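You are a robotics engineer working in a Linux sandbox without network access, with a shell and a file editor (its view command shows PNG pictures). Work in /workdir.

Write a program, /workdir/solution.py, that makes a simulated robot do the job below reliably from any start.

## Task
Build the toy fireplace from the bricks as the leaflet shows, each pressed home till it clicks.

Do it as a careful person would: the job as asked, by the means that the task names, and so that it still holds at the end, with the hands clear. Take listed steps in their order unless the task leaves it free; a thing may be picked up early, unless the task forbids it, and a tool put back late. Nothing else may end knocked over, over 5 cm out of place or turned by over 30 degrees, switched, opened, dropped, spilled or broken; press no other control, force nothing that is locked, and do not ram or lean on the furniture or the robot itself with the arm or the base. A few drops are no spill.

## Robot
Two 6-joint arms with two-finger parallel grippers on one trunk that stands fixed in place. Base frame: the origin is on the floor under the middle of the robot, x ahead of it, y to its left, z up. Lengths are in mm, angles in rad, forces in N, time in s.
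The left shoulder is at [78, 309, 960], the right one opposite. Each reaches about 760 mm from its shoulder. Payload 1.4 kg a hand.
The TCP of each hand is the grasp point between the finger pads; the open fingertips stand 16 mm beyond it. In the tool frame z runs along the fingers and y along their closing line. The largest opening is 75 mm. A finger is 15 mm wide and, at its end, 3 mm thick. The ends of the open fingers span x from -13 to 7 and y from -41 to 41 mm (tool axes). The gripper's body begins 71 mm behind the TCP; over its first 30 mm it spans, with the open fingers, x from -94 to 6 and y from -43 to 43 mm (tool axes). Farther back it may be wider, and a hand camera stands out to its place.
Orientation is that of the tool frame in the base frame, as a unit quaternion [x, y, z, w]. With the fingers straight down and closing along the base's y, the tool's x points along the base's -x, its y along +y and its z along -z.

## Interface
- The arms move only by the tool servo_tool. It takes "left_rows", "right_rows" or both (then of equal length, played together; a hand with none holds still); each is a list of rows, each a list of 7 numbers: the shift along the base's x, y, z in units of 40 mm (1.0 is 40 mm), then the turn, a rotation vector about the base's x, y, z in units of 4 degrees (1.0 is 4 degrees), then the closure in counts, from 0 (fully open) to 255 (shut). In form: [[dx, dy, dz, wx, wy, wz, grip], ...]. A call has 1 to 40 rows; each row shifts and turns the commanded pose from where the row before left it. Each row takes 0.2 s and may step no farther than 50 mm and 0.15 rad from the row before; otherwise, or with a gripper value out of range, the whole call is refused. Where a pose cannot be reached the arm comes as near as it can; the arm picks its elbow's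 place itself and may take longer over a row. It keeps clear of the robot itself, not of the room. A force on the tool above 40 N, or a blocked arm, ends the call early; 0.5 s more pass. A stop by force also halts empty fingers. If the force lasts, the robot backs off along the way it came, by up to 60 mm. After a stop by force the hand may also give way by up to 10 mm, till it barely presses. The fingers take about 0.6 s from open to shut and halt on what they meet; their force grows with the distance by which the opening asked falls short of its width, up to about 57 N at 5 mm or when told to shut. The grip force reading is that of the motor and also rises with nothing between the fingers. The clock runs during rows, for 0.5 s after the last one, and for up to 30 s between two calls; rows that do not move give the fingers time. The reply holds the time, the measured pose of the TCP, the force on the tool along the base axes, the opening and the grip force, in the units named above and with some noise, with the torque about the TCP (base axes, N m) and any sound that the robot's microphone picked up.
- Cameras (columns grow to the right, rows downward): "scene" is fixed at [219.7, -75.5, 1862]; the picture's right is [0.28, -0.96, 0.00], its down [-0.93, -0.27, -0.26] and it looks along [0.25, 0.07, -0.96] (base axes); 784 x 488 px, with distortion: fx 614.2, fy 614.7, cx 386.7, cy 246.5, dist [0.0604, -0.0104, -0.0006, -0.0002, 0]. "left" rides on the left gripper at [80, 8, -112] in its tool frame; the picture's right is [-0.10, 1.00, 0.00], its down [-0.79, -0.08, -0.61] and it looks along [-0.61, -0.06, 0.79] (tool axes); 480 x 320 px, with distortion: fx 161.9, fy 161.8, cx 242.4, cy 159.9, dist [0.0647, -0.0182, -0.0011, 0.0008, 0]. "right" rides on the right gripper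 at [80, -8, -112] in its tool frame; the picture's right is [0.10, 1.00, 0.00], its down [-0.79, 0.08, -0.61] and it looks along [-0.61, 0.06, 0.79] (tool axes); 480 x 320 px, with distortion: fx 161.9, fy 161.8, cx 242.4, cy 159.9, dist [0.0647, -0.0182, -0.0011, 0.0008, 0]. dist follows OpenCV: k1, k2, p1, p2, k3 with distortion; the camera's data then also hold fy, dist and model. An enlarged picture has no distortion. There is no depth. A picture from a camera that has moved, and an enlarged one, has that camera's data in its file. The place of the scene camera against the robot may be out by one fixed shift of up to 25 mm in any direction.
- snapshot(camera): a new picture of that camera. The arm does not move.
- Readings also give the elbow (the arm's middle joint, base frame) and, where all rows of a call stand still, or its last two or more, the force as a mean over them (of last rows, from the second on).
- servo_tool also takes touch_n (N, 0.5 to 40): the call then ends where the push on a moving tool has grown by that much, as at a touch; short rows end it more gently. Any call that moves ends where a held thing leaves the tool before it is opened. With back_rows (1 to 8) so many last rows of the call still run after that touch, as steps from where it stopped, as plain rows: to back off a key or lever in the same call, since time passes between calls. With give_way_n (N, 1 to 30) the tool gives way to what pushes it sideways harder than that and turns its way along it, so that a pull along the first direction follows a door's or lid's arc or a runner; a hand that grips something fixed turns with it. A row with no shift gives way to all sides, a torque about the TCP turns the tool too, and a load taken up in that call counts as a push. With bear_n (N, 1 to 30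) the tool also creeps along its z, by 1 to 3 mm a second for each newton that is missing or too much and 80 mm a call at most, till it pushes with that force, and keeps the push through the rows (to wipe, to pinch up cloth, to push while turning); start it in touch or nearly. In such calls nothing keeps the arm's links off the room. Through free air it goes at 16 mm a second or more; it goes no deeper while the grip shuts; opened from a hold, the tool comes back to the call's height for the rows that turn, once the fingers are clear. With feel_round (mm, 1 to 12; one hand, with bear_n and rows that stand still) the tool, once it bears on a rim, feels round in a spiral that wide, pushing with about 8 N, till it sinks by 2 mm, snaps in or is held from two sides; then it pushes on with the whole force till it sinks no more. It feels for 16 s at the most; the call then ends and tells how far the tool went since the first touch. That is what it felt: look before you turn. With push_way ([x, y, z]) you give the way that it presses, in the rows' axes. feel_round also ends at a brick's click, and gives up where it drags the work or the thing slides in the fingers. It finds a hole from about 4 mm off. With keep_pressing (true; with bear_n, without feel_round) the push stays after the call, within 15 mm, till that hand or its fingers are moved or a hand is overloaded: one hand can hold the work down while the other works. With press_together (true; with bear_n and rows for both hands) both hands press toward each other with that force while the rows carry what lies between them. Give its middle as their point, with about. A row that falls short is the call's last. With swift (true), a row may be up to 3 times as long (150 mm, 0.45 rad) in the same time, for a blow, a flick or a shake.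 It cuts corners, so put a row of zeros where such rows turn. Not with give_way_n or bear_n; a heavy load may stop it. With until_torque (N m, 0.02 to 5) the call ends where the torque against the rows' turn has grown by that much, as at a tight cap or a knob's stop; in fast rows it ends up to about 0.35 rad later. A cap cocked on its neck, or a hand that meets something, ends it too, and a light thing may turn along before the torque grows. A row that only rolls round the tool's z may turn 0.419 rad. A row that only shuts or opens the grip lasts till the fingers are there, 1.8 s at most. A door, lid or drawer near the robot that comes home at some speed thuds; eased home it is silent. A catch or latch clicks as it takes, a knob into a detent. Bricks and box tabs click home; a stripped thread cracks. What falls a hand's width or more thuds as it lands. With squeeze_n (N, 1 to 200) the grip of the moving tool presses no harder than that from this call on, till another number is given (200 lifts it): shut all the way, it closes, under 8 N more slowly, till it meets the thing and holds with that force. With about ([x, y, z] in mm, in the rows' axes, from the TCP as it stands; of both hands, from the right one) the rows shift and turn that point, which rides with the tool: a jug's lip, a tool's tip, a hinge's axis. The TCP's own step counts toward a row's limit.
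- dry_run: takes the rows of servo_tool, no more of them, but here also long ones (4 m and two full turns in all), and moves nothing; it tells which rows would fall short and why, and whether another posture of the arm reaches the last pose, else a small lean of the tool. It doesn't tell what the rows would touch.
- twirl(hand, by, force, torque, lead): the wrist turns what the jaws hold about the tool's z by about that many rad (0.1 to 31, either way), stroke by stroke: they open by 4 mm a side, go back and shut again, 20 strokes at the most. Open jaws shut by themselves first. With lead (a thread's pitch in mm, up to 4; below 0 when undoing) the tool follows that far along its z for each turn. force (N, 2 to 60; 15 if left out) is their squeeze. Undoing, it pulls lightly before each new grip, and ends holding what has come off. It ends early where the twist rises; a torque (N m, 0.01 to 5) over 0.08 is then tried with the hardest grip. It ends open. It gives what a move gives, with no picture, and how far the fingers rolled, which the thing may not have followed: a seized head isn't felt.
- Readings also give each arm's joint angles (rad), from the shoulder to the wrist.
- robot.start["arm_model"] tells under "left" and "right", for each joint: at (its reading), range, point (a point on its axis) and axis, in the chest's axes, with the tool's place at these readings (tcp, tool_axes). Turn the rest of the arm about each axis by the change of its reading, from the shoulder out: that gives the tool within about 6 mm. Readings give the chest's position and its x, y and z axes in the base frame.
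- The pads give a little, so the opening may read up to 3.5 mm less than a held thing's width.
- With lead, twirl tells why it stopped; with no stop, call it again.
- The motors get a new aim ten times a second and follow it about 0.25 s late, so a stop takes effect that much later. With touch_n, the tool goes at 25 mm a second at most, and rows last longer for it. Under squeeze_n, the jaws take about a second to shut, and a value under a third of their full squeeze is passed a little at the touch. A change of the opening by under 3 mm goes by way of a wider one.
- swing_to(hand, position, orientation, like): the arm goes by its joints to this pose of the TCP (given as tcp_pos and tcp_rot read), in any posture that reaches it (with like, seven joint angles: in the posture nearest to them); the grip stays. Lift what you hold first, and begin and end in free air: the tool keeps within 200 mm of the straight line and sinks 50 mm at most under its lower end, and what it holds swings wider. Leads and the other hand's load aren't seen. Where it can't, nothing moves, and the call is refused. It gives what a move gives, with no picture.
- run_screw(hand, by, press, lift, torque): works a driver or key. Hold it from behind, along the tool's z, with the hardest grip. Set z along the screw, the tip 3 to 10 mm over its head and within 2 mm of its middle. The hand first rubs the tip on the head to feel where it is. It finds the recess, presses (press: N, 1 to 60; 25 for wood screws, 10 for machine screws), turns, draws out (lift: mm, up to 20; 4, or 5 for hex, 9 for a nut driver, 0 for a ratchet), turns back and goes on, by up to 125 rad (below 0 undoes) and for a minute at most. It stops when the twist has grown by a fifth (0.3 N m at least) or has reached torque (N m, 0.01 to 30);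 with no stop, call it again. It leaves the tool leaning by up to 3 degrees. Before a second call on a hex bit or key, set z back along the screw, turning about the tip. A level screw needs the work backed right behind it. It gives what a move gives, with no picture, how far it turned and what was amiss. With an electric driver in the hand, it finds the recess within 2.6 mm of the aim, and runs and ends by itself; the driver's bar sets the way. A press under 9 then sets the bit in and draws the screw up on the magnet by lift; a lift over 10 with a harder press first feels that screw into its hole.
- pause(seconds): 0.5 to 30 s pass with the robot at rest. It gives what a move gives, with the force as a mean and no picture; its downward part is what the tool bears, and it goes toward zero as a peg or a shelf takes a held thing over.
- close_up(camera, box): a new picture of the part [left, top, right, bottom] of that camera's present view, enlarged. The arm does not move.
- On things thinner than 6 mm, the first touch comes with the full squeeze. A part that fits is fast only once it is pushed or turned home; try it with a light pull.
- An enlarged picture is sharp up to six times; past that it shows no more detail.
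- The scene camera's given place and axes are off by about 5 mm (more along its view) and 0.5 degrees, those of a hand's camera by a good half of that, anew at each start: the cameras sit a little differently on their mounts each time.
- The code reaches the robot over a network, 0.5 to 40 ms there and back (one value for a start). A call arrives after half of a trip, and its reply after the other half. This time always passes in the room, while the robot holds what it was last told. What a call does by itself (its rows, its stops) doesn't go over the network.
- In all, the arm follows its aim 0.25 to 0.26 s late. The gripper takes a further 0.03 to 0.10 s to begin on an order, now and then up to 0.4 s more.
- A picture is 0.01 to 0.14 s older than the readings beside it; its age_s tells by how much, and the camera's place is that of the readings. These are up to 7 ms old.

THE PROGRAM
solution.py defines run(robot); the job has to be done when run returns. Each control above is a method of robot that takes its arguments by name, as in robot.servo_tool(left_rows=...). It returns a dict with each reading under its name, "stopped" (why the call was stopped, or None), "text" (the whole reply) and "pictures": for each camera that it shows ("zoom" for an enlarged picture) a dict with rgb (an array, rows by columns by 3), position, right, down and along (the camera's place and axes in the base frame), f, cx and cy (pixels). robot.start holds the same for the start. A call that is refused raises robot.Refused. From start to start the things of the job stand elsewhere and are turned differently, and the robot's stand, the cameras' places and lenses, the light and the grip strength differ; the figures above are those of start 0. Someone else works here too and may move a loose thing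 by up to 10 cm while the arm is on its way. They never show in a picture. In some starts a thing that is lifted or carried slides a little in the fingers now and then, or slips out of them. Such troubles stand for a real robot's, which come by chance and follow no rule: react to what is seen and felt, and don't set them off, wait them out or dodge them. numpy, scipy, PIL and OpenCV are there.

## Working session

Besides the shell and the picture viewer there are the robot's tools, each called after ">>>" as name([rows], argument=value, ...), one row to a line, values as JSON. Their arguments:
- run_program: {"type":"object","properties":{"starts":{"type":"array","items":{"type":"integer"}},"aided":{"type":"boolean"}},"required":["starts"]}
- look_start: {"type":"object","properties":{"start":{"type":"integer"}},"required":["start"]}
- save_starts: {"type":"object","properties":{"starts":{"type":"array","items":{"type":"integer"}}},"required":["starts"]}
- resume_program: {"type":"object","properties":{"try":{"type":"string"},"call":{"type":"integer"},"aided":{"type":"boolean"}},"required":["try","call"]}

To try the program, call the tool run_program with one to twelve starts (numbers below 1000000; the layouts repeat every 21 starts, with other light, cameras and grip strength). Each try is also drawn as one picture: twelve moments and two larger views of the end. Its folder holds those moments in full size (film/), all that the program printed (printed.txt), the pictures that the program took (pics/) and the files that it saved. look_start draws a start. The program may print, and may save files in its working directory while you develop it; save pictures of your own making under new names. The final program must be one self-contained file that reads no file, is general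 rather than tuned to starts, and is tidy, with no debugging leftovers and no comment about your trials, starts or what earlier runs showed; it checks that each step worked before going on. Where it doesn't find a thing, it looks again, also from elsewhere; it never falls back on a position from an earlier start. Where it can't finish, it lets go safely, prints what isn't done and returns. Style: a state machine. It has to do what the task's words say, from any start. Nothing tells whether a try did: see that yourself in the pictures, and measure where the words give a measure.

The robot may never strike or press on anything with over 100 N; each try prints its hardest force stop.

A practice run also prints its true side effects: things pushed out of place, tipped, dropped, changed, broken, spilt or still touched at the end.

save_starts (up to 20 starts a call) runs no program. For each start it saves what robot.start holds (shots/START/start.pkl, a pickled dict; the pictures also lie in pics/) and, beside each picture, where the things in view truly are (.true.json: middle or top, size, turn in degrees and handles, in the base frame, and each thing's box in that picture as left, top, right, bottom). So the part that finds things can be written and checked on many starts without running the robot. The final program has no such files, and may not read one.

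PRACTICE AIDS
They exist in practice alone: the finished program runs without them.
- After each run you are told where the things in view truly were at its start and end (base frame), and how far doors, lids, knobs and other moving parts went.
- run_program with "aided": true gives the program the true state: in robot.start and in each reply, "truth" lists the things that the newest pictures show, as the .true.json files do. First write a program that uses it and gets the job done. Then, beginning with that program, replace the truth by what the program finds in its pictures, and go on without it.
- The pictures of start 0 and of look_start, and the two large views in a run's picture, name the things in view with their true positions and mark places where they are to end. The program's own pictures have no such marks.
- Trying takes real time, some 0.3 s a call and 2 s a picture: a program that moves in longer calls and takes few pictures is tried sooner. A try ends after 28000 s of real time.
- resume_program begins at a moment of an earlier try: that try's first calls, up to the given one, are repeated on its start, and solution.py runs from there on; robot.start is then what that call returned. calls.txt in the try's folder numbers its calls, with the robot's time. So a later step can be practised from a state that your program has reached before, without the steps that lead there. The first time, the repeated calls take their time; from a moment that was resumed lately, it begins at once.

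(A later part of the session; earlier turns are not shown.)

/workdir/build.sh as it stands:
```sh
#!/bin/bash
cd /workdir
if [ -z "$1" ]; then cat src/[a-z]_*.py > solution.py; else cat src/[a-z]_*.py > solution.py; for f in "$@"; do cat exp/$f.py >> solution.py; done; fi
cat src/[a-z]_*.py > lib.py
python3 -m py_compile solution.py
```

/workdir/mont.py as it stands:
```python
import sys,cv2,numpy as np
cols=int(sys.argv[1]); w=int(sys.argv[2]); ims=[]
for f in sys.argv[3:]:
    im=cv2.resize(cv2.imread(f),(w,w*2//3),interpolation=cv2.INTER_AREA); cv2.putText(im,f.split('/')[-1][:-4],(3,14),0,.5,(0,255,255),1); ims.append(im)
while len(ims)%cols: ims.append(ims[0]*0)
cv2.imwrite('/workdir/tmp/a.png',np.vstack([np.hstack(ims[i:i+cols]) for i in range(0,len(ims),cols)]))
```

>>> resume_program(try="036_start71", call=713)

```text
start 71: the program ran to its end; ended at 1708 s after 48 calls; force stops 0; side effects: none; picture: runs/037_start71/film.png
truly, at the start (base frame, mm): green base plate middle [391.0, -15.0, 745.0], turned -90.0 degrees; black one-by-four brick middle [363.0, 436.0, 752.0], turned 23.0 degrees; black one-by-four brick middle [397.0, -333.0, 752.0], turned 27.0 degrees; orange two-by-two sloped brick middle [295.0, -110.0, 752.0], turned -78.0 degrees; beige two-by-three building plate middle [485.0, 27.0, 745.0], turned 25.0 degrees; beige two-by-three building plate middle [486.0, -153.0, 745.0], turned -83.0 degrees; red two-by-two brick middle [348.0, 254.0, 752.0], turned 29.0 degrees; red two-by-two brick middle [519.0, 261.0, 752.0], turned 8.0 degrees; red two-by-two brick middle [565.0, 341.0, 752.0], turned 68.0 degrees; red two-by-two brick middle [234.0, -114.0, 752.0], turned 107.0 degrees; white two-by-six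 arch brick middle [360.0, -251.0, 752.0], turned 152.0 degrees; white one-by-two brick middle [507.0, -387.0, 752.0], turned -102.0 degrees; white one-by-two brick middle [499.0, 130.0, 752.0], turned 159.0 degrees; brown two-by-four building plate middle [412.0, 136.0, 745.0], turned -68.0 degrees; brown two-by-four building plate middle [249.0, 159.0, 745.0], turned -48.0 degrees; grey two-by-two sloped brick middle [244.0, -294.0, 752.0], turned -84.0 degrees
truly, at the end (base frame, mm): green base plate middle [430.0, -28.0, 745.0], turned -82.0 degrees; black one-by-four brick middle [391.0, -33.0, 758.0], turned -82.0 degrees; black one-by-four brick middle [391.0, -33.0, 777.0], turned 98.0 degrees; orange two-by-two sloped brick middle [415.0, -30.0, 758.0], turned 8.0 degrees; beige two-by-three building plate middle [443.0, -2.0, 752.0], turned -82.0 degrees; beige two-by-three building plate middle [450.0, -49.0, 752.0], turned -82.0 degrees; red two-by-two brick middle [408.0, 17.0, 777.0], turned 98.0 degrees; red two-by-two brick middle [408.0, 17.0, 758.0], turned 8.0 degrees; red two-by-two brick middle [421.0, -78.0, 777.0], turned 8.0 degrees; red two-by-two brick middle [421.0, -78.0, 758.0], turned -172.0 degrees; white two-by-six arch brick middle [415.0, -30.0, 797.0], turned -82.0 degrees; white one-by-two brick middle [407.0, 25.0, 797.0], turned 8.0 degrees; white one-by-two brick middle [422.0, -86.0, 797.0], turned 8.0 degrees; brown two-by-four building plate middle [419.0, -62.0, 809.0], turned -82.0 degrees; brown two-by-four building plate middle [410.0, 2.0, 809.0], turned -82.0 degrees; grey two-by-two sloped brick middle [417.0, -46.0, 822.0], turned -82.0 degrees
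built 15 latched 15 finished False calls 48 real 108
```

```bash
cd /workdir && cut -c1-170 runs/037_start71/log.txt; ./build.sh rec dbg cfg
```

```text
0 CHOOSE -> SEARCH
     4 id [468 -420]
     5 any ['grey sloped brick'] [459 -424 754] [0.89] h -0.7 grey sloped brick [460.8 -419.6 749.4] lean 139 True
5 SEARCH -> CHOOSE
  loose 5 missing [] doubts []
5 CHOOSE -> PICK
===== 14 grey sloped brick right spin 0 tilt 0 [-5.9 0.0 10.3] [461 -413 -40] [480 -329 81]
   fallen: w 32 tool 29>50 piece 139>60
    7 sight [0.88] [-24.1 1.3 -22.3 0.5 0.3 -1.9] z 16.7
    9 sight [0.86] [-11.6 0.0 -12.5 0.0 -0.9 -0.1] z 17.4
    11 sight [0.79] [-0.1 0.6 -1.7 -0.1 0.1 1.8] z 16.7
13 PICK -> TUMBLE
    15 hand [0.78] [-0.3 -0.4 0.9 0.0 -0.5 -1.6] w 30.5
18 TUMBLE -> CHOOSE
18 CHOOSE -> SEARCH
     22 id [502 -348] ('grey sloped brick', '[485.8 -331.0 741.9 90.9]')
22 SEARCH -> CHOOSE
  loose 5 missing [] doubts []
22 CHOOSE -> PICK
===== 14 grey sloped brick right spin 180 tilt 0 [0.0 0.0 9.5] [486 -331 91] GOAL
    24 sight [0.80] [0.9 -1.9 34.1 -0.1 0.5 0.8] z -0.3
    26 sight [0.80] [-1.1 -0.0 18.7 0.2 0.1 0.0] z -0.1
    28 sight [0.80] [-1.5 -1.6 0.4 0.1 0.1 -0.0] z -0.0
    30 sight [0.81] [-1.3 -0.6 -0.5 0.2 0.1 -0.0] z 0.3
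32 PICK -> CARRY
    34 hand [0.80] [1.1 -0.1 0.9 -0.2 -0.5 0.1] w 30.8
    35 model [0.83] [418.4 -30.2 741.3] 98.0
    37 gauge [0.86 0.83] [0.13 1.26 10.92] [-0.1 0.6 -0.1] [418.6 -30.3 741.3] 98.0 H [1.2 -0.1 1.2 -0.2 -0.7 0.1]
37 CARRY -> SEAT
    39 gauge [0.86 0.83] [0.83 1.26 5.21] [0.6 -0.0 0.4] [419.6 -31.5 741.7] 97.8 H [1.3 -0.2 1.3 -0.1 -0.6 0.1]
    41 gauge [0.85 0.81] [-0.44 0.48 5.28] [0.4 0.2 0.3] [419.4 -31.3 741.8] 97.8 H [1.3 -0.2 1.3 -0.1 -0.6 0.1]
    43 gauge [0.86 0.83] [0.24 0.11 3.24] [0.4 -0.1 0.0] [418.3 -30.4 740.9] 97.8 H [1.2 -0.2 1.3 -0.1 -0.6 0.1]
    44 push 15 ['click']
47 SEAT -> CHECK
    48 gauge [0.86 0.77 0.78] [0.32 0.12 -0.04] [0.4 -0.6 -0.1] [419.3 -31.1 741.9] 97.7
48 CHECK -> CHOOSE
```

>>> run_program(starts=[80,81,82,83,84,85,86,87,88,89,90,91])

```text
start 80: the program ran to its end; ended at 1141 s after 737 calls; force stops 0; side effects: none; picture: runs/038_start80/film.png
truly, at the start (base frame, mm): green base plate middle [531.0, -120.0, 745.0], turned -89.0 degrees; black one-by-four brick middle [607.0, 83.0, 752.0], turned 88.0 degrees; black one-by-four brick middle [411.0, -502.0, 752.0], turned -81.0 degrees; orange two-by-two sloped brick middle [461.0, -319.0, 752.0], turned 139.0 degrees; beige two-by-three building plate middle [392.0, 70.0, 745.0], turned -95.0 degrees; beige two-by-three building plate middle [371.0, -419.0, 745.0], turned 155.0 degrees; red two-by-two brick middle [452.0, 227.0, 752.0], turned 135.0 degrees; red two-by-two brick middle [603.0, -3.0, 752.0], turned 28.0 degrees; red two-by-two brick middle [421.0, -89.0, 752.0], turned -10.0 degrees; red two-by-two brick middle [639.0, -181.0, 752.0], turned -70.0 degrees; white two-by-six arch brick middle [637.0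, -295.0, 752.0], turned 161.0 degrees; white one-by-two brick middle [615.0, -453.0, 752.0], turned 167.0 degrees; white one-by-two brick middle [448.0, -35.0, 752.0], turned -162.0 degrees; brown two-by-four building plate middle [609.0, 315.0, 745.0], turned -96.0 degrees; brown two-by-four building plate middle [510.0, 100.0, 745.0], turned -146.0 degrees; grey two-by-two sloped brick middle [459.0, -545.0, 752.0], turned -178.0 degrees
truly, at the end (base frame, mm): green base plate middle [506.0, -178.0, 745.0], turned -90.0 degrees; black one-by-four brick middle [546.0, -178.0, 777.0], turned 90.0 degrees; black one-by-four brick middle [546.0, -178.0, 758.0], turned -90.0 degrees; orange two-by-two sloped brick middle [522.0, -178.0, 758.0], turned -180.0 degrees; beige two-by-three building plate middle [490.0, -154.0, 752.0], turned -90.0 degrees; beige two-by-three building plate middle [490.0, -202.0, 752.0], turned 90.0 degrees; red two-by-two brick middle [522.0, -226.0, 758.0], turned 90.0 degrees; red two-by-two brick middle [522.0, -226.0, 777.0], turned -90.0 degrees; red two-by-two brick middle [522.0, -130.0, 758.0], turned 90.0 degrees; red two-by-two brick middle [522.0, -130.0, 777.0], turned -90.0 degrees; white two-by-six arch brick middle [522.0, -178.0, 796.0], turned -90.0 degrees; white one-by-two brick middle [522.0, -234.0, 796.0], turned 0.0 degrees; white one-by-two brick middle [522.0, -122.0, 796.0], turned 0.0 degrees; brown two-by-four building plate middle [523.0, -210.0, 809.0], turned -90.0 degrees; brown two-by-four building plate middle [523.0, -146.0, 809.0], turned 90.0 degrees; grey two-by-two sloped brick middle [523.0, -194.0, 822.0], turned -90.0 degrees
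built 19 latched 19 finished False calls 737 real 1976

start 81: the program ran to its end; ended at 966 s after 649 calls; force stops 0; side effects: none; picture: runs/038_start81/film.png
truly, at the start (base frame, mm): green base plate middle [396.0, 24.0, 745.0], turned 168.0 degrees; black one-by-four brick middle [555.0, 98.0, 752.0], turned -146.0 degrees; black one-by-four brick middle [660.0, -296.0, 752.0], turned -53.0 degrees; orange two-by-two sloped brick middle [434.0, -222.0, 752.0], turned -8.0 degrees; beige two-by-three building plate middle [562.0, 297.0, 745.0], turned -149.0 degrees; beige two-by-three building plate middle [376.0, -232.0, 745.0], turned 86.0 degrees; red two-by-two brick middle [510.0, 193.0, 752.0], turned -166.0 degrees; red two-by-two brick middle [585.0, 161.0, 752.0], turned 96.0 degrees; red two-by-two brick middle [343.0, 250.0, 752.0], turned -125.0 degrees; red two-by-two brick middle [477.0, -125.0, 752.0], turned -40.0 degrees; white two-by-six arch brick middle [367.0, -394.0, 752.0], turned 155.0 degrees; white one-by-two brick middle [540.0, -104.0, 752.0], turned -27.0 degrees; white one-by-two brick middle [414.0, 343.0, 752.0], turned -47.0 degrees; brown two-by-four building plate middle [594.0, 381.0, 745.0], turned -107.0 degrees; brown two-by-four building plate middle [356.0, 160.0, 745.0], turned -55.0 degrees; grey two-by-two sloped brick middle [398.0, -95.0, 752.0], turned 133.0 degrees
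truly, at the end (base frame, mm): green base plate middle [397.0, 29.0, 745.0], turned 168.0 degrees; black one-by-four brick middle [405.0, 68.0, 758.0], turned 168.0 degrees; black one-by-four brick middle [405.0, 68.0, 777.0], turned -12.0 degrees; orange two-by-two sloped brick middle [400.0, 44.0, 758.0], turned -102.0 degrees; beige two-by-three building plate middle [417.0, 8.0, 752.0], turned 168.0 degrees; beige two-by-three building plate middle [370.0, 18.0, 752.0], turned 168.0 degrees; red two-by-two brick middle [353.0, 54.0, 758.0], turned 78.0 degrees; red two-by-two brick middle [447.0, 35.0, 777.0], turned -102.0 degrees; red two-by-two brick middle [447.0, 35.0, 758.0], turned -102.0 degrees; red two-by-two brick middle [353.0, 54.0, 777.0], turned -12.0 degrees; white two-by-six arch brick middle [400.0, 44.0, 797.0], turned 168.0 degrees; white one-by-two brick middle [345.0, 56.0, 797.0], turned -102.0 degrees; white one-by-two brick middle [455.0, 33.0, 797.0], turned -101.0 degrees; brown two-by-four building plate middle [432.0, 38.0, 809.0], turned -12.0 degrees; brown two-by-four building plate middle [369.0, 51.0, 809.0], turned -12.0 degrees; grey two-by-two sloped brick middle [385.0, 48.0, 822.0], turned 168.0 degrees
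built 19 latched 19 finished True calls 649 real 1745

start 82: the program ran to its end; ended at 1149 s after 717 calls; force stops 0; side effects: none; picture: runs/038_start82/film.png
truly, at the start (base frame, mm): green base plate middle [472.0, 76.0, 745.0], turned 42.0 degrees; black one-by-four brick middle [671.0, 154.0, 752.0], turned -140.0 degrees; black one-by-four brick middle [500.0, -82.0, 752.0], turned -77.0 degrees; orange two-by-two sloped brick middle [401.0, -151.0, 752.0], turned 77.0 degrees; beige two-by-three building plate middle [750.0, 368.0, 745.0], turned 138.0 degrees; beige two-by-three building plate middle [568.0, -417.0, 745.0], turned -16.0 degrees; red two-by-two brick middle [506.0, 476.0, 752.0], turned 72.0 degrees; red two-by-two brick middle [633.0, 265.0, 752.0], turned 53.0 degrees; red two-by-two brick middle [639.0, 70.0, 752.0], turned -8.0 degrees; red two-by-two brick middle [561.0, -337.0, 752.0], turned 75.0 degrees; white two-by-six arch brick middle [581.0, -158.0, 752.0], turned -53.0 degrees; white one-by-two brick middle [427.0, -470.0, 752.0], turned -166.0 degrees; white one-by-two brick middle [549.0, 266.0, 752.0], turned -30.0 degrees; brown two-by-four building plate middle [534.0, 338.0, 745.0], turned -3.0 degrees; brown two-by-four building plate middle [464.0, 237.0, 745.0], turned -169.0 degrees; grey two-by-two sloped brick middle [411.0, -256.0, 752.0], turned -172.0 degrees
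truly, at the end (base frame, mm): green base plate middle [467.0, 73.0, 745.0], turned 42.0 degrees; black one-by-four brick middle [493.0, 44.0, 777.0], turned -138.0 degrees; black one-by-four brick middle [494.0, 44.0, 758.0], turned -138.0 degrees; orange two-by-two sloped brick middle [478.0, 61.0, 758.0], turned 132.0 degrees; beige two-by-three building plate middle [474.0, 101.0, 752.0], turned 42.0 degrees; beige two-by-three building plate middle [438.0, 69.0, 752.0], turned 42.0 degrees; red two-by-two brick middle [513.0, 93.0, 777.0], turned 132.0 degrees; red two-by-two brick middle [442.0, 29.0, 777.0], turned 42.0 degrees; red two-by-two brick middle [513.0, 93.0, 758.0], turned 42.0 degrees; red two-by-two brick middle [442.0, 29.0, 758.0], turned -48.0 degrees; white two-by-six arch brick middle [478.0, 61.0, 796.0], turned 42.0 degrees; white one-by-two brick middle [436.0, 24.0, 796.0], turned -48.0 degrees; white one-by-two brick middle [519.0, 99.0, 796.0], turned -48.0 degrees; brown two-by-four building plate middle [454.0, 40.0, 809.0], turned -138.0 degrees; brown two-by-four building plate middle [502.0, 83.0, 809.0], turned 42.0 degrees; grey two-by-two sloped brick middle [490.0, 72.0, 822.0], turned 42.0 degrees
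built 19 latched 19 finished True calls 717 real 1940

start 83: the program ran to its end; ended at 1130 s after 753 calls; force stops 0; side effects: none; picture: runs/038_start83/film.png
truly, at the start (base frame, mm): green base plate middle [490.0, -156.0, 745.0], turned -97.0 degrees; black one-by-four brick middle [353.0, -135.0, 752.0], turned -160.0 degrees; black one-by-four brick middle [612.0, -346.0, 752.0], turned -70.0 degrees; orange two-by-two sloped brick middle [409.0, -307.0, 752.0], turned 13.0 degrees; beige two-by-three building plate middle [566.0, -15.0, 745.0], turned -28.0 degrees; beige two-by-three building plate middle [350.0, -239.0, 745.0], turned 72.0 degrees; red two-by-two brick middle [464.0, 117.0, 752.0], turned -99.0 degrees; red two-by-two brick middle [391.0, -71.0, 752.0], turned 121.0 degrees; red two-by-two brick middle [380.0, 71.0, 752.0], turned -152.0 degrees; red two-by-two brick middle [331.0, -529.0, 752.0], turned 7.0 degrees; white two-by-six arch brick middle [302.0, -372.0, 752.0], turned -86.0 degrees; white one-by-two brick middle [611.0, -217.0, 752.0], turned 79.0 degrees; white one-by-two brick middle [416.0, 217.0, 752.0], turned -127.0 degrees; brown two-by-four building plate middle [486.0, -2.0, 745.0], turned 13.0 degrees; brown two-by-four building plate middle [611.0, -131.0, 745.0], turned -7.0 degrees; grey two-by-two sloped brick middle [445.0, -392.0, 752.0], turned -92.0 degrees
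truly, at the end (base frame, mm): green base plate middle [490.0, -155.0, 745.0], turned -98.0 degrees; black one-by-four brick middle [451.0, -149.0, 758.0], turned -98.0 degrees; black one-by-four brick middle [451.0, -149.0, 777.0], turned 82.0 degrees; orange two-by-two sloped brick middle [474.0, -152.0, 758.0], turned -8.0 degrees; beige two-by-three building plate middle [502.0, -181.0, 752.0], turned -98.0 degrees; beige two-by-three building plate middle [509.0, -133.0, 752.0], turned 82.0 degrees; red two-by-two brick middle [481.0, -105.0, 777.0], turned -98.0 degrees; red two-by-two brick middle [467.0, -200.0, 758.0], turned 82.0 degrees; red two-by-two brick middle [468.0, -200.0, 777.0], turned 172.0 degrees; red two-by-two brick middle [481.0, -105.0, 758.0], turned -8.0 degrees; white two-by-six arch brick middle [475.0, -152.0, 797.0], turned -98.0 degrees; white one-by-two brick middle [467.0, -208.0, 797.0], turned 172.0 degrees; white one-by-two brick middle [483.0, -97.0, 797.0], turned 172.0 degrees; brown two-by-four building plate middle [470.0, -184.0, 809.0], turned 82.0 degrees; brown two-by-four building plate middle [479.0, -121.0, 809.0], turned 82.0 degrees; grey two-by-two sloped brick middle [473.0, -168.0, 822.0], turned -98.0 degrees
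built 19 latched 19 finished True calls 753 real 1964

start 84: the program ran to its end; ended at 1276 s after 818 calls; force stops 0; side effects: none; picture: runs/038_start84/film.png
truly, at the start (base frame, mm): green base plate middle [513.0, -189.0, 745.0], turned 11.0 degrees; black one-by-four brick middle [440.0, 114.0, 752.0], turned 2.0 degrees; black one-by-four brick middle [504.0, -386.0, 752.0], turned 1.0 degrees; orange two-by-two sloped brick middle [650.0, -438.0, 752.0], turned -59.0 degrees; beige two-by-three building plate middle [674.0, -12.0, 745.0], turned 171.0 degrees; beige two-by-three building plate middle [436.0, -562.0, 745.0], turned 89.0 degrees; red two-by-two brick middle [426.0, 19.0, 752.0], turned 54.0 degrees; red two-by-two brick middle [413.0, 202.0, 752.0], turned -71.0 degrees; red two-by-two brick middle [575.0, -72.0, 752.0], turned -59.0 degrees; red two-by-two brick middle [544.0, -483.0, 752.0], turned 84.0 degrees; white two-by-six arch brick middle [624.0, -349.0, 752.0], turned -61.0 degrees; white one-by-two brick middle [376.0, -468.0, 752.0], turned -131.0 degrees; white one-by-two brick middle [545.0, 119.0, 752.0], turned 24.0 degrees; brown two-by-four building plate middle [535.0, 255.0, 745.0], turned -16.0 degrees; brown two-by-four building plate middle [618.0, 272.0, 745.0], turned 74.0 degrees; grey two-by-two sloped brick middle [480.0, -432.0, 752.0], turned -125.0 degrees
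truly, at the end (base frame, mm): green base plate middle [439.0, -201.0, 745.0], turned 8.0 degrees; black one-by-four brick middle [445.0, -241.0, 777.0], turned 8.0 degrees; black one-by-four brick middle [445.0, -241.0, 758.0], turned 8.0 degrees; orange two-by-two sloped brick middle [441.0, -217.0, 758.0], turned 98.0 degrees; beige two-by-three building plate middle [460.0, -182.0, 752.0], turned -172.0 degrees; beige two-by-three building plate middle [413.0, -189.0, 752.0], turned 9.0 degrees; red two-by-two brick middle [488.0, -210.0, 758.0], turned -172.0 degrees; red two-by-two brick middle [488.0, -210.0, 777.0], turned -172.0 degrees; red two-by-two brick middle [394.0, -224.0, 777.0], turned -82.0 degrees; red two-by-two brick middle [393.0, -224.0, 758.0], turned 98.0 degrees; white two-by-six arch brick middle [441.0, -217.0, 797.0], turned -172.0 degrees; white one-by-two brick middle [386.0, -225.0, 797.0], turned 99.0 degrees; white one-by-two brick middle [496.0, -209.0, 796.0], turned -82.0 degrees; brown two-by-four building plate middle [473.0, -213.0, 809.0], turned -172.0 degrees; brown two-by-four building plate middle [409.0, -222.0, 809.0], turned -172.0 degrees; grey two-by-two sloped brick middle [425.0, -220.0, 822.0], turned -172.0 degrees
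built 19 latched 19 finished True calls 818 real 2120

start 85: the program ran to its end; ended at 1226 s after 802 calls; force stops 0; side effects: none; picture: runs/038_start85/film.png
truly, at the start (base frame, mm): green base plate middle [524.0, -258.0, 745.0], turned -167.0 degrees; black one-by-four brick middle [374.0, 268.0, 752.0], turned 6.0 degrees; black one-by-four brick middle [410.0, -378.0, 752.0], turned -111.0 degrees; orange two-by-two sloped brick middle [472.0, -659.0, 752.0], turned 0.0 degrees; beige two-by-three building plate middle [566.0, 19.0, 745.0], turned -16.0 degrees; beige two-by-three building plate middle [580.0, -463.0, 745.0], turned 5.0 degrees; red two-by-two brick middle [469.0, 183.0, 752.0], turned -135.0 degrees; red two-by-two brick middle [412.0, -21.0, 752.0], turned 85.0 degrees; red two-by-two brick middle [408.0, 52.0, 752.0], turned 20.0 degrees; red two-by-two brick middle [587.0, -378.0, 752.0], turned -105.0 degrees; white two-by-six arch brick middle [347.0, -509.0, 752.0], turned 83.0 degrees; white one-by-two brick middle [376.0, -304.0, 752.0], turned -18.0 degrees; white one-by-two brick middle [559.0, -65.0, 752.0], turned 48.0 degrees; brown two-by-four building plate middle [375.0, -237.0, 745.0], turned -152.0 degrees; brown two-by-four building plate middle [503.0, -131.0, 745.0], turned 84.0 degrees; grey two-by-two sloped brick middle [494.0, -501.0, 752.0], turned -179.0 degrees
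truly, at the end (base frame, mm): green base plate middle [516.0, -261.0, 745.0], turned -168.0 degrees; black one-by-four brick middle [507.0, -221.0, 777.0], turned 12.0 degrees; black one-by-four brick middle [507.0, -221.0, 758.0], turned 12.0 degrees; orange two-by-two sloped brick middle [512.0, -245.0, 758.0], turned -78.0 degrees; beige two-by-three building plate middle [542.0, -271.0, 752.0], turned 12.0 degrees; beige two-by-three building plate middle [495.0, -281.0, 752.0], turned -168.0 degrees; red two-by-two brick middle [559.0, -235.0, 777.0], turned 11.0 degrees; red two-by-two brick middle [465.0, -255.0, 758.0], turned 12.0 degrees; red two-by-two brick middle [559.0, -235.0, 758.0], turned -168.0 degrees; red two-by-two brick middle [465.0, -255.0, 777.0], turned -78.0 degrees; white two-by-six arch brick middle [512.0, -245.0, 796.0], turned -168.0 degrees; white one-by-two brick middle [567.0, -234.0, 796.0], turned 102.0 degrees; white one-by-two brick middle [458.0, -256.0, 797.0], turned 102.0 degrees; brown two-by-four building plate middle [544.0, -238.0, 809.0], turned -168.0 degrees; brown two-by-four building plate middle [481.0, -251.0, 809.0], turned 12.0 degrees; grey two-by-two sloped brick middle [497.0, -248.0, 822.0], turned -168.0 degrees
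built 19 latched 19 finished True calls 802 real 2067

start 86: the program ran to its end; ended at 1261 s after 791 calls; force stops 0; side effects: none; picture: runs/038_start86/film.png
truly, at the start (base frame, mm): green base plate middle [531.0, -170.0, 745.0], turned -89.0 degrees; black one-by-four brick middle [405.0, 37.0, 752.0], turned 88.0 degrees; black one-by-four brick middle [539.0, -359.0, 752.0], turned -106.0 degrees; orange two-by-two sloped brick middle [475.0, -375.0, 752.0], turned 86.0 degrees; beige two-by-three building plate middle [491.0, -30.0, 745.0], turned 4.0 degrees; beige two-by-three building plate middle [423.0, -45.0, 745.0], turned 90.0 degrees; red two-by-two brick middle [708.0, 96.0, 752.0], turned -79.0 degrees; red two-by-two brick middle [463.0, 301.0, 752.0], turned -17.0 degrees; red two-by-two brick middle [590.0, 37.0, 752.0], turned 1.0 degrees; red two-by-two brick middle [621.0, -210.0, 752.0], turned 72.0 degrees; white two-by-six arch brick middle [371.0, -365.0, 752.0], turned -115.0 degrees; white one-by-two brick middle [381.0, -262.0, 752.0], turned 137.0 degrees; white one-by-two brick middle [650.0, -35.0, 752.0], turned -167.0 degrees; brown two-by-four building plate middle [426.0, 214.0, 745.0], turned -38.0 degrees; brown two-by-four building plate middle [406.0, -151.0, 745.0], turned -64.0 degrees; grey two-by-two sloped brick middle [454.0, -485.0, 752.0], turned -26.0 degrees
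truly, at the end (base frame, mm): green base plate middle [531.0, -172.0, 745.0], turned -92.0 degrees; black one-by-four brick middle [571.0, -173.0, 777.0], turned -91.0 degrees; black one-by-four brick middle [571.0, -173.0, 758.0], turned -92.0 degrees; orange two-by-two sloped brick middle [547.0, -172.0, 758.0], turned 178.0 degrees; beige two-by-three building plate middle [516.0, -147.0, 752.0], turned 88.0 degrees; beige two-by-three building plate middle [514.0, -195.0, 752.0], turned 88.0 degrees; red two-by-two brick middle [546.0, -220.0, 777.0], turned -2.0 degrees; red two-by-two brick middle [546.0, -220.0, 758.0], turned -92.0 degrees; red two-by-two brick middle [548.0, -124.0, 777.0], turned 88.0 degrees; red two-by-two brick middle [548.0, -124.0, 758.0], turned 88.0 degrees; white two-by-six arch brick middle [547.0, -172.0, 796.0], turned 88.0 degrees; white one-by-two brick middle [548.0, -116.0, 797.0], turned -2.0 degrees; white one-by-two brick middle [545.0, -228.0, 796.0], turned 178.0 degrees; brown two-by-four building plate middle [546.0, -204.0, 809.0], turned 88.0 degrees; brown two-by-four building plate middle [548.0, -140.0, 809.0], turned -92.0 degrees; grey two-by-two sloped brick middle [547.0, -156.0, 822.0], turned 88.0 degrees
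built 19 latched 19 finished True calls 791 real 2133

start 87: the program ran to its end; ended at 1225 s after 775 calls; force stops 0; side effects: none; picture: runs/038_start87/film.png
truly, at the start (base frame, mm): green base plate middle [506.0, -114.0, 745.0], turned 97.0 degrees; black one-by-four brick middle [689.0, 91.0, 752.0], turned 13.0 degrees; black one-by-four brick middle [404.0, -231.0, 752.0], turned -67.0 degrees; orange two-by-two sloped brick middle [374.0, -543.0, 752.0], turned 51.0 degrees; beige two-by-three building plate middle [562.0, 113.0, 745.0], turned 146.0 degrees; beige two-by-three building plate middle [504.0, -548.0, 745.0], turned 65.0 degrees; red two-by-two brick middle [485.0, 170.0, 752.0], turned -47.0 degrees; red two-by-two brick middle [569.0, 216.0, 752.0], turned -173.0 degrees; red two-by-two brick middle [557.0, 299.0, 752.0], turned -21.0 degrees; red two-by-two brick middle [425.0, -426.0, 752.0], turned -35.0 degrees; white two-by-six arch brick middle [540.0, -313.0, 752.0], turned -160.0 degrees; white one-by-two brick middle [397.0, -155.0, 752.0], turned -112.0 degrees; white one-by-two brick middle [408.0, -85.0, 752.0], turned 168.0 degrees; brown two-by-four building plate middle [466.0, 247.0, 745.0], turned -80.0 degrees; brown two-by-four building plate middle [608.0, -36.0, 745.0], turned -105.0 degrees; grey two-by-two sloped brick middle [417.0, -364.0, 752.0], turned -104.0 degrees
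truly, at the end (base frame, mm): green base plate middle [500.0, -120.0, 745.0], turned 96.0 degrees; black one-by-four brick middle [539.0, -116.0, 777.0], turned -84.0 degrees; black one-by-four brick middle [539.0, -116.0, 758.0], turned 96.0 degrees; orange two-by-two sloped brick middle [515.0, -118.0, 758.0], turned -174.0 degrees; beige two-by-three building plate middle [481.0, -98.0, 752.0], turned -84.0 degrees; beige two-by-three building plate middle [486.0, -146.0, 752.0], turned 96.0 degrees; red two-by-two brick middle [521.0, -166.0, 758.0], turned -84.0 degrees; red two-by-two brick middle [510.0, -71.0, 777.0], turned 6.0 degrees; red two-by-two brick middle [520.0, -166.0, 777.0], turned -84.0 degrees; red two-by-two brick middle [510.0, -71.0, 758.0], turned 6.0 degrees; white two-by-six arch brick middle [515.0, -118.0, 796.0], turned 96.0 degrees; white one-by-two brick middle [509.0, -63.0, 797.0], turned -174.0 degrees; white one-by-two brick middle [521.0, -174.0, 796.0], turned 6.0 degrees; brown two-by-four building plate middle [519.0, -150.0, 809.0], turned -84.0 degrees; brown two-by-four building plate middle [512.0, -86.0, 809.0], turned 96.0 degrees; grey two-by-two sloped brick middle [517.0, -134.0, 822.0], turned -84.0 degrees
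built 19 latched 19 finished True calls 775 real 2037

start 88: the program ran to its end; ended at 1043 s after 694 calls; force stops 0; side effects: none; picture: runs/038_start88/film.png
truly, at the start (base frame, mm): green base plate middle [402.0, 6.0, 745.0], turned 176.0 degrees; black one-by-four brick middle [260.0, 360.0, 752.0], turned 132.0 degrees; black one-by-four brick middle [287.0, -416.0, 752.0], turned 55.0 degrees; orange two-by-two sloped brick middle [262.0, -335.0, 752.0], turned -6.0 degrees; beige two-by-three building plate middle [476.0, 154.0, 745.0], turned 92.0 degrees; beige two-by-three building plate middle [438.0, -117.0, 745.0], turned -73.0 degrees; red two-by-two brick middle [262.0, 171.0, 752.0], turned -134.0 degrees; red two-by-two brick middle [578.0, 263.0, 752.0], turned 104.0 degrees; red two-by-two brick middle [544.0, 363.0, 752.0], turned 102.0 degrees; red two-by-two brick middle [400.0, -246.0, 752.0], turned -154.0 degrees; white two-by-six arch brick middle [511.0, -244.0, 752.0], turned -171.0 degrees; white one-by-two brick middle [558.0, -74.0, 752.0], turned 167.0 degrees; white one-by-two brick middle [523.0, 220.0, 752.0], turned 51.0 degrees; brown two-by-four building plate middle [275.0, 432.0, 745.0], turned -11.0 degrees; brown two-by-four building plate middle [357.0, 225.0, 745.0], turned -61.0 degrees; grey two-by-two sloped brick middle [278.0, -68.0, 752.0], turned -97.0 degrees
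truly, at the end (base frame, mm): green base plate middle [438.0, -28.0, 745.0], turned 176.0 degrees; black one-by-four brick middle [435.0, -68.0, 777.0], turned 176.0 degrees; black one-by-four brick middle [435.0, -68.0, 758.0], turned -4.0 degrees; orange two-by-two sloped brick middle [437.0, -44.0, 758.0], turned 86.0 degrees; beige two-by-three building plate middle [415.0, -11.0, 752.0], turned -4.0 degrees; beige two-by-three building plate middle [463.0, -14.0, 752.0], turned 176.0 degrees; red two-by-two brick middle [485.0, -48.0, 777.0], turned -4.0 degrees; red two-by-two brick middle [389.0, -41.0, 758.0], turned -4.0 degrees; red two-by-two brick middle [389.0, -41.0, 777.0], turned -4.0 degrees; red two-by-two brick middle [485.0, -48.0, 758.0], turned -4.0 degrees; white two-by-six arch brick middle [437.0, -44.0, 797.0], turned 176.0 degrees; white one-by-two brick middle [381.0, -40.0, 797.0], turned 86.0 degrees; white one-by-two brick middle [493.0, -48.0, 797.0], turned 86.0 degrees; brown two-by-four building plate middle [405.0, -42.0, 809.0], turned -4.0 degrees; brown two-by-four building plate middle [469.0, -46.0, 809.0], turned -4.0 degrees; grey two-by-two sloped brick middle [453.0, -45.0, 822.0], turned -4.0 degrees
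built 19 latched 19 finished True calls 694 real 1803

start 89: the program ran to its end; ended at 1226 s after 801 calls; force stops 0; side effects: none; picture: runs/038_start89/film.png
truly, at the start (base frame, mm): green base plate middle [546.0, -180.0, 745.0], turned 179.0 degrees; black one-by-four brick middle [512.0, -26.0, 752.0], turned -137.0 degrees; black one-by-four brick middle [655.0, -325.0, 752.0], turned -157.0 degrees; orange two-by-two sloped brick middle [368.0, -305.0, 752.0], turned -64.0 degrees; beige two-by-three building plate middle [577.0, 155.0, 745.0], turned 118.0 degrees; beige two-by-three building plate middle [428.0, -44.0, 745.0], turned -31.0 degrees; red two-by-two brick middle [594.0, -85.0, 752.0], turned 62.0 degrees; red two-by-two brick middle [632.0, 59.0, 752.0], turned -13.0 degrees; red two-by-two brick middle [440.0, 269.0, 752.0], turned 121.0 degrees; red two-by-two brick middle [507.0, -277.0, 752.0], turned 15.0 degrees; white two-by-six arch brick middle [575.0, -443.0, 752.0], turned 61.0 degrees; white one-by-two brick middle [659.0, -271.0, 752.0], turned -131.0 degrees; white one-by-two brick middle [474.0, 67.0, 752.0], turned -30.0 degrees; brown two-by-four building plate middle [455.0, 143.0, 745.0], turned -151.0 degrees; brown two-by-four building plate middle [631.0, 255.0, 745.0], turned 122.0 degrees; grey two-by-two sloped brick middle [421.0, -588.0, 752.0], turned -14.0 degrees
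truly, at the end (base frame, mm): green base plate middle [452.0, -192.0, 745.0], turned 178.0 degrees; black one-by-four brick middle [450.0, -232.0, 758.0], turned 178.0 degrees; black one-by-four brick middle [450.0, -232.0, 777.0], turned 178.0 degrees; orange two-by-two sloped brick middle [451.0, -208.0, 758.0], turned 88.0 degrees; beige two-by-three building plate middle [476.0, -177.0, 752.0], turned -2.0 degrees; beige two-by-three building plate middle [428.0, -176.0, 752.0], turned 178.0 degrees; red two-by-two brick middle [499.0, -210.0, 777.0], turned -91.0 degrees; red two-by-two brick middle [403.0, -207.0, 777.0], turned -92.0 degrees; red two-by-two brick middle [403.0, -207.0, 758.0], turned 178.0 degrees; red two-by-two brick middle [499.0, -210.0, 758.0], turned 178.0 degrees; white two-by-six arch brick middle [451.0, -208.0, 796.0], turned 178.0 degrees; white one-by-two brick middle [507.0, -210.0, 796.0], turned 88.0 degrees; white one-by-two brick middle [395.0, -207.0, 797.0], turned -92.0 degrees; brown two-by-four building plate middle [483.0, -209.0, 809.0], turned 178.0 degrees; brown two-by-four building plate middle [419.0, -208.0, 809.0], turned 178.0 degrees; grey two-by-two sloped brick middle [467.0, -209.0, 822.0], turned -2.0 degrees
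built 19 latched 19 finished True calls 801 real 2044

start 90: the program ran to its end; ended at 995 s after 661 calls; force stops 0; side effects: none; picture: runs/038_start90/film.png
truly, at the start (base frame, mm): green base plate middle [483.0, -186.0, 745.0], turned -92.0 degrees; black one-by-four brick middle [426.0, -22.0, 752.0], turned 95.0 degrees; black one-by-four brick middle [512.0, -345.0, 752.0], turned 8.0 degrees; orange two-by-two sloped brick middle [323.0, -244.0, 752.0], turned 98.0 degrees; beige two-by-three building plate middle [338.0, -46.0, 745.0], turned 178.0 degrees; beige two-by-three building plate middle [491.0, -473.0, 745.0], turned -122.0 degrees; red two-by-two brick middle [405.0, 330.0, 752.0], turned -64.0 degrees; red two-by-two brick middle [454.0, 108.0, 752.0], turned 18.0 degrees; red two-by-two brick middle [555.0, 126.0, 752.0], turned 76.0 degrees; red two-by-two brick middle [308.0, -299.0, 752.0], turned -144.0 degrees; white two-by-six arch brick middle [380.0, -336.0, 752.0], turned 70.0 degrees; white one-by-two brick middle [585.0, -302.0, 752.0], turned -4.0 degrees; white one-by-two brick middle [558.0, -64.0, 752.0], turned 147.0 degrees; brown two-by-four building plate middle [590.0, -151.0, 745.0], turned 83.0 degrees; brown two-by-four building plate middle [369.0, 133.0, 745.0], turned -23.0 degrees; grey two-by-two sloped brick middle [427.0, -481.0, 752.0], turned -12.0 degrees
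truly, at the end (base frame, mm): green base plate middle [476.0, -181.0, 745.0], turned -93.0 degrees; black one-by-four brick middle [516.0, -183.0, 758.0], turned -93.0 degrees; black one-by-four brick middle [516.0, -183.0, 777.0], turned -93.0 degrees; orange two-by-two sloped brick middle [492.0, -182.0, 758.0], turned 177.0 degrees; beige two-by-three building plate middle [461.0, -156.0, 752.0], turned 87.0 degrees; beige two-by-three building plate middle [459.0, -204.0, 752.0], turned -93.0 degrees; red two-by-two brick middle [494.0, -134.0, 777.0], turned -3.0 degrees; red two-by-two brick middle [490.0, -230.0, 758.0], turned -3.0 degrees; red two-by-two brick middle [490.0, -230.0, 777.0], turned -3.0 degrees; red two-by-two brick middle [494.0, -134.0, 758.0], turned -93.0 degrees; white two-by-six arch brick middle [492.0, -182.0, 797.0], turned 87.0 degrees; white one-by-two brick middle [495.0, -126.0, 797.0], turned -3.0 degrees; white one-by-two brick middle [489.0, -238.0, 796.0], turned 177.0 degrees; brown two-by-four building plate middle [494.0, -150.0, 809.0], turned -93.0 degrees; brown two-by-four building plate middle [490.0, -214.0, 809.0], turned 87.0 degrees; grey two-by-two sloped brick middle [491.0, -198.0, 822.0], turned -93.0 degrees
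built 19 latched 19 finished True calls 661 real 1775

start 91: the program ran to its end; ended at 1185 s after 754 calls; force stops 0; side effects: none; picture: runs/038_start91/film.png
truly, at the start (base frame, mm): green base plate middle [549.0, 90.0, 745.0], turned -93.0 degrees; black one-by-four brick middle [383.0, 31.0, 752.0], turned 164.0 degrees; black one-by-four brick middle [551.0, -290.0, 752.0], turned 30.0 degrees; orange two-by-two sloped brick middle [481.0, -250.0, 752.0], turned 97.0 degrees; beige two-by-three building plate middle [471.0, 269.0, 745.0], turned 63.0 degrees; beige two-by-three building plate middle [337.0, -331.0, 745.0], turned -134.0 degrees; red two-by-two brick middle [600.0, 376.0, 752.0], turned -94.0 degrees; red two-by-two brick middle [311.0, -2.0, 752.0], turned 109.0 degrees; red two-by-two brick middle [388.0, 290.0, 752.0], turned -92.0 degrees; red two-by-two brick middle [403.0, -165.0, 752.0], turned 92.0 degrees; white two-by-six arch brick middle [331.0, -219.0, 752.0], turned -104.0 degrees; white one-by-two brick middle [399.0, -80.0, 752.0], turned -165.0 degrees; white one-by-two brick middle [395.0, 413.0, 752.0], turned -9.0 degrees; brown two-by-four building plate middle [510.0, 443.0, 745.0], turned -4.0 degrees; brown two-by-four building plate middle [391.0, 158.0, 745.0], turned 52.0 degrees; grey two-by-two sloped brick middle [428.0, -441.0, 752.0], turned -167.0 degrees
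truly, at the end (base frame, mm): green base plate middle [500.0, 147.0, 745.0], turned -94.0 degrees; black one-by-four brick middle [540.0, 144.0, 758.0], turned -94.0 degrees; black one-by-four brick middle [540.0, 144.0, 777.0], turned 86.0 degrees; orange two-by-two sloped brick middle [516.0, 146.0, 758.0], turned 176.0 degrees; beige two-by-three building plate middle [486.0, 172.0, 752.0], turned 86.0 degrees; beige two-by-three building plate middle [483.0, 124.0, 752.0], turned -94.0 degrees; red two-by-two brick middle [520.0, 194.0, 777.0], turned 176.0 degrees; red two-by-two brick middle [520.0, 194.0, 758.0], turned 176.0 degrees; red two-by-two brick middle [513.0, 98.0, 758.0], turned 176.0 degrees; red two-by-two brick middle [513.0, 98.0, 777.0], turned -94.0 degrees; white two-by-six arch brick middle [516.0, 146.0, 796.0], turned 86.0 degrees; white one-by-two brick middle [520.0, 202.0, 797.0], turned -4.0 degrees; white one-by-two brick middle [512.0, 90.0, 797.0], turned -4.0 degrees; brown two-by-four building plate middle [514.0, 114.0, 809.0], turned 86.0 degrees; brown two-by-four building plate middle [519.0, 178.0, 809.0], turned 86.0 degrees; grey two-by-two sloped brick middle [515.0, 130.0, 822.0], turned -94.0 degrees
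built 19 latched 19 finished True calls 754 real 2021
```

```bash
cd /workdir; ./py st.py 038; tail -40 runs/038_start80/log.txt | cut -c1-170
```

```text
038_start80 gre~:D bla:nP bla~: bla:pnnP ora:P bei:nnn|P bei:n|nP red:P red~: red:P red:P red~: red:P whi:P whi:P whi~: whi:P bro~: bro:nP bro~: bro:P gre:P gre:P yel:nnpr!|n yel~: yel:P gre:nnP!!
      643 !! SEAT: the yellow round brick clings to the studs
      736 !! Not seen in place: black 1x4 brick
      736 !! Not done: the last check
038_start81 bla:nnnP bla~: bla:nnnpnP ora~: ora:P bei:|P bei:|P red:P red:P red:! red:P red:P whi:nP whi:P whi:P bro:P bro:P gre:P gre~: gre:pr| gre:P yel:P yel:nn
      322 !! PICK: the red 2x2 brick is not where it was
      649 !! The fireplace is built.
038_start82 red~: bla~:K bei~:K bla:P bla~: bla:P ora:P bei:nn|P bei~: bei:n|P red:P red:P red:P red:P whi:nnP whi~: whi:P whi:P bro:P bro:nP gre~: gre:nnP gre~: gre:pR yel:P gre~: gre:npnnP yel:P
      717 !! The fireplace is built.
038_start83 whi~: bro~: bla:nP bla~: bla:nP ora:pR bei:|P bei~: bei:n|P red:npOr|P red:pOR red:! red:nP red~: red:P whi~: whi:nP whi:nP whi:P bro:P bro:P gre:P gre~: gre:npR yel~: yel:P yel~: yel:P gre:nP
      363 !! PICK: the red 2x2 brick is not where it was
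      753 !! The fireplace is built.
038_start84 gre~:D bei~:K bei~:K bla:nnP bla~: bla:! bla:P ora~: ora:nnOpR bei:|P bei~: bei:|P red:P red:P red~: red:P red~: red:pnpnpnpnP whi:P whi~: whi:nP whi~: whi:P bro~: bro:P bro~: bro:nP gre:P gre:nnOpR gre:PO| yel~: yel:P yel~: yel:P
      163 !! PICK: the black 1x4 brick is not where it was
      818 !! The fireplace is built.
038_start85 bla:P bla~:! bla~: bla:nP ora~: ora:P bei:|P bei~: bei:nO|npr|pr|pr|pr|pr|pr|P red:P red:nnP red:P red~: red:nnP whi:nP whi:nnnP whi~: whi:nP bro:P bro:P gre:pROO|P gre:pR gre:P yel:nP yel~: yel:P
      106 !! PICK: the black 1x4 brick is not where it was
      802 !! The fireplace is built.
038_start86 red~: gre~: red~:K bla:nP bla:P ora:nP bei:|P bei:|nP red:P red~: red:P red~: red:P red~: red:P whi:P whi:P whi~: whi:nP bro:P bro~: bro:npnpnpnpnpnpnpnpnpnp!|nP gre:nP gre~: gre:OpR yel~: yel:P gre:P yel~: yel:P
      599 !! SEAT: the brown 2x4 plate clings to the studs
      791 !! The fireplace is built.
038_start87 gre~: bro~: bla~:K bla:P bla~: bla:nP ora:P bei:|P bei~: bei:|P red:nP red~: red:P red~: red:nnP red~: red:P whi:P whi:nP whi:nP bro:P bro~: bro:P gre:npR gre:npR yel:P gre~: gre:PO|P yel:P
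      775 !! The fireplace is built.
038_start88 whi~: bla:P bla~: bla:nP ora:P bei:n|P bei:nn|P red:P red:P red:nP red:nP whi:P whi:P whi~: whi:P bro:P bro~: bro:P gre:pnP gre:nP yel:n gre:P yel:P
      40 !! CALIBRATE: the sights of the base plate do not agree
      694 !! The fireplace is built.
038_start89 gre~:D whi~:K bla:P bla:P ora:P bei:|P bei~: bei:|P red:pnP red~: red:nnpnP red~: red:pnnnpnP red~: red:P whi:nnnnP whi:P whi~: whi:P bro~: bro:pnnP bro~: bro:nnP gre~: gre:nP gre:nP gre:nP yel:P yel~: yel:nP
      801 !! The fireplace is built.
038_start90 bro~: bla:P bla:P ora:pnP bei:|P bei:|P red:nP red:nnpR red~: red:P red~: red:P whi:pnP whi:nP whi:nnP bro:nP bro:P gre:pR gre:PO|P gre:P yel:P yel~: yel:P
      661 !! The fireplace is built.
038_start91 gre~:D gre~:K bla:nP bla~: bla:pR ora~: ora:P bei:|P bei~: bei:|P red:pnnnpnpP red:P red:P red~: red:P whi:pnnpnpnpP whi~: whi:P whi:P bro:nP bro:P gre~: gre:P gre~: gre:nOpR yel:P yel:nP gre~: gre:P
      754 !! The fireplace is built.
    686 hand [0.74] [0.8 0.1 0.2 0.3 -0.3 -0.1] w 14.5
    687 model [0.76] [516.9 -175.2 740.7] -89.5
    690 gauge [0.76 0.77 0.79] [-0.63 0.28 12.13] [-0.3 -0.1 0.2] [517.2 -175.3 740.6] -89.6 H [0.7 0.2 0.3 0.2 -0.3 -0.1]
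690 CARRY -> SEAT
    692 gauge [0.75 0.78 0.77] [-0.08 -0.92 6.97] [0.4 0.2 -0.1] [517.1 -175.6 740.3] -89.4 H [0.6 0.2 0.3 0.2 -0.4 -0.1]
    694 gauge [0.73 0.79 0.79] [0.35 -0.01 1.56] [-0.0 0.0 -0.2] [517.0 -175.9 740.2] -89.4 H [0.6 0.1 0.4 0.2 -0.5 -0.1]
    695 push 18 ['click']
698 SEAT -> CHECK
    699 gauge [0.78 0.80 0.82] [-0.09 0.17 0.05] [-0.0 0.3 -0.1] [516.1 -173.9 740.9] -89.3
699 CHECK -> CHOOSE
699 CHOOSE -> PICK
===== 18 grey 2x2 brick right spin 0 tilt 10 [-6.0 0.0 10.7] [572 -367 -42] GOAL
    701 sight [0.78] [-1.0 1.3 32.8 0.2 0.1 -0.4] z 0.8
    703 sight [0.72] [-1.4 0.6 16.4 0.1 0.2 -0.0] z 0.7
    705 sight [0.72] [-0.5 1.0 1.2 0.1 0.1 0.1] z 0.2
707 PICK -> CARRY
    709 hand [0.81] [0.6 -0.1 0.1 -0.5 -0.3 0.1] w 30.6
    710 model [0.77] [519.2 -175.2 740.4] -89.4
    713 gauge [0.77 0.78 0.78] [0.77 0.24 11.35] [-0.1 -0.1 0.1] [519.1 -175.6 740.2] -89.5 H [0.6 -0.2 0.2 -0.6 -0.4 0.1]
713 CARRY -> SEAT
    715 gauge [0.78 0.79 0.79] [1.03 -0.52 6.18] [-0.2 -0.2 0.1] [519.3 -174.9 740.5] -89.4 H [0.5 -0.2 0.2 -0.6 -0.4 0.0]
    717 gauge [0.78 0.78 0.77] [0.84 0.32 4.17] [0.0 0.0 0.1] [518.7 -175.2 739.9] -89.4 H [0.6 -0.2 0.2 -0.6 -0.4 -0.0]
    718 nudge [-0.31 -0.09 0.00] 0.3
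    719 gauge [0.78 0.78 0.77] [0.64 0.54 4.06] [0.0 0.3 -0.2] [518.4 -174.2 739.8] -89.3 H [0.5 -0.2 0.2 -0.6 -0.5 -0.0]
    720 nudge [-0.36 -0.21 0.00] 0.4
    721 gauge [0.78 0.79 0.79] [-0.07 -0.06 3.04] [-0.6 0.2 0.1] [518.5 -174.1 739.8] -89.4 H [0.6 -0.2 0.3 -0.6 -0.5 -0.1]
    722 push 19 ['click']
725 SEAT -> CHECK
    726 gauge [0.79 0.71 0.72] [0.04 0.07 0.02] [0.6 0.0 0.1] [518.8 -174.1 740.6] -89.5
726 CHECK -> CHOOSE
726 CHOOSE -> INSPECT
    728 model [0.75] [519.0 -173.8 740.8] -89.6
    730 model [0.71] [519.5 -171.5 740.9] -89.3
    732 model [0.75] [519.1 -175.0 741.2] -89.6
    734 model [0.74] [519.8 -174.7 741.0] -89.7
    736 model [0.74] [518.8 -173.4 740.2] -89.4
!! Not seen in place: black 1x4 brick
736 INSPECT -> WITHDRAW
!! Not done: the last check
737 WITHDRAW -> DONE
```

```bash
cd /workdir && ./py mont.py 3 520 runs/038_start80/07{28,30,32,34,36}_model.jpg $(ls runs/038_start80/pics/*_zoom.png | sort -V | tail -1)
```

```text
(no output)
```

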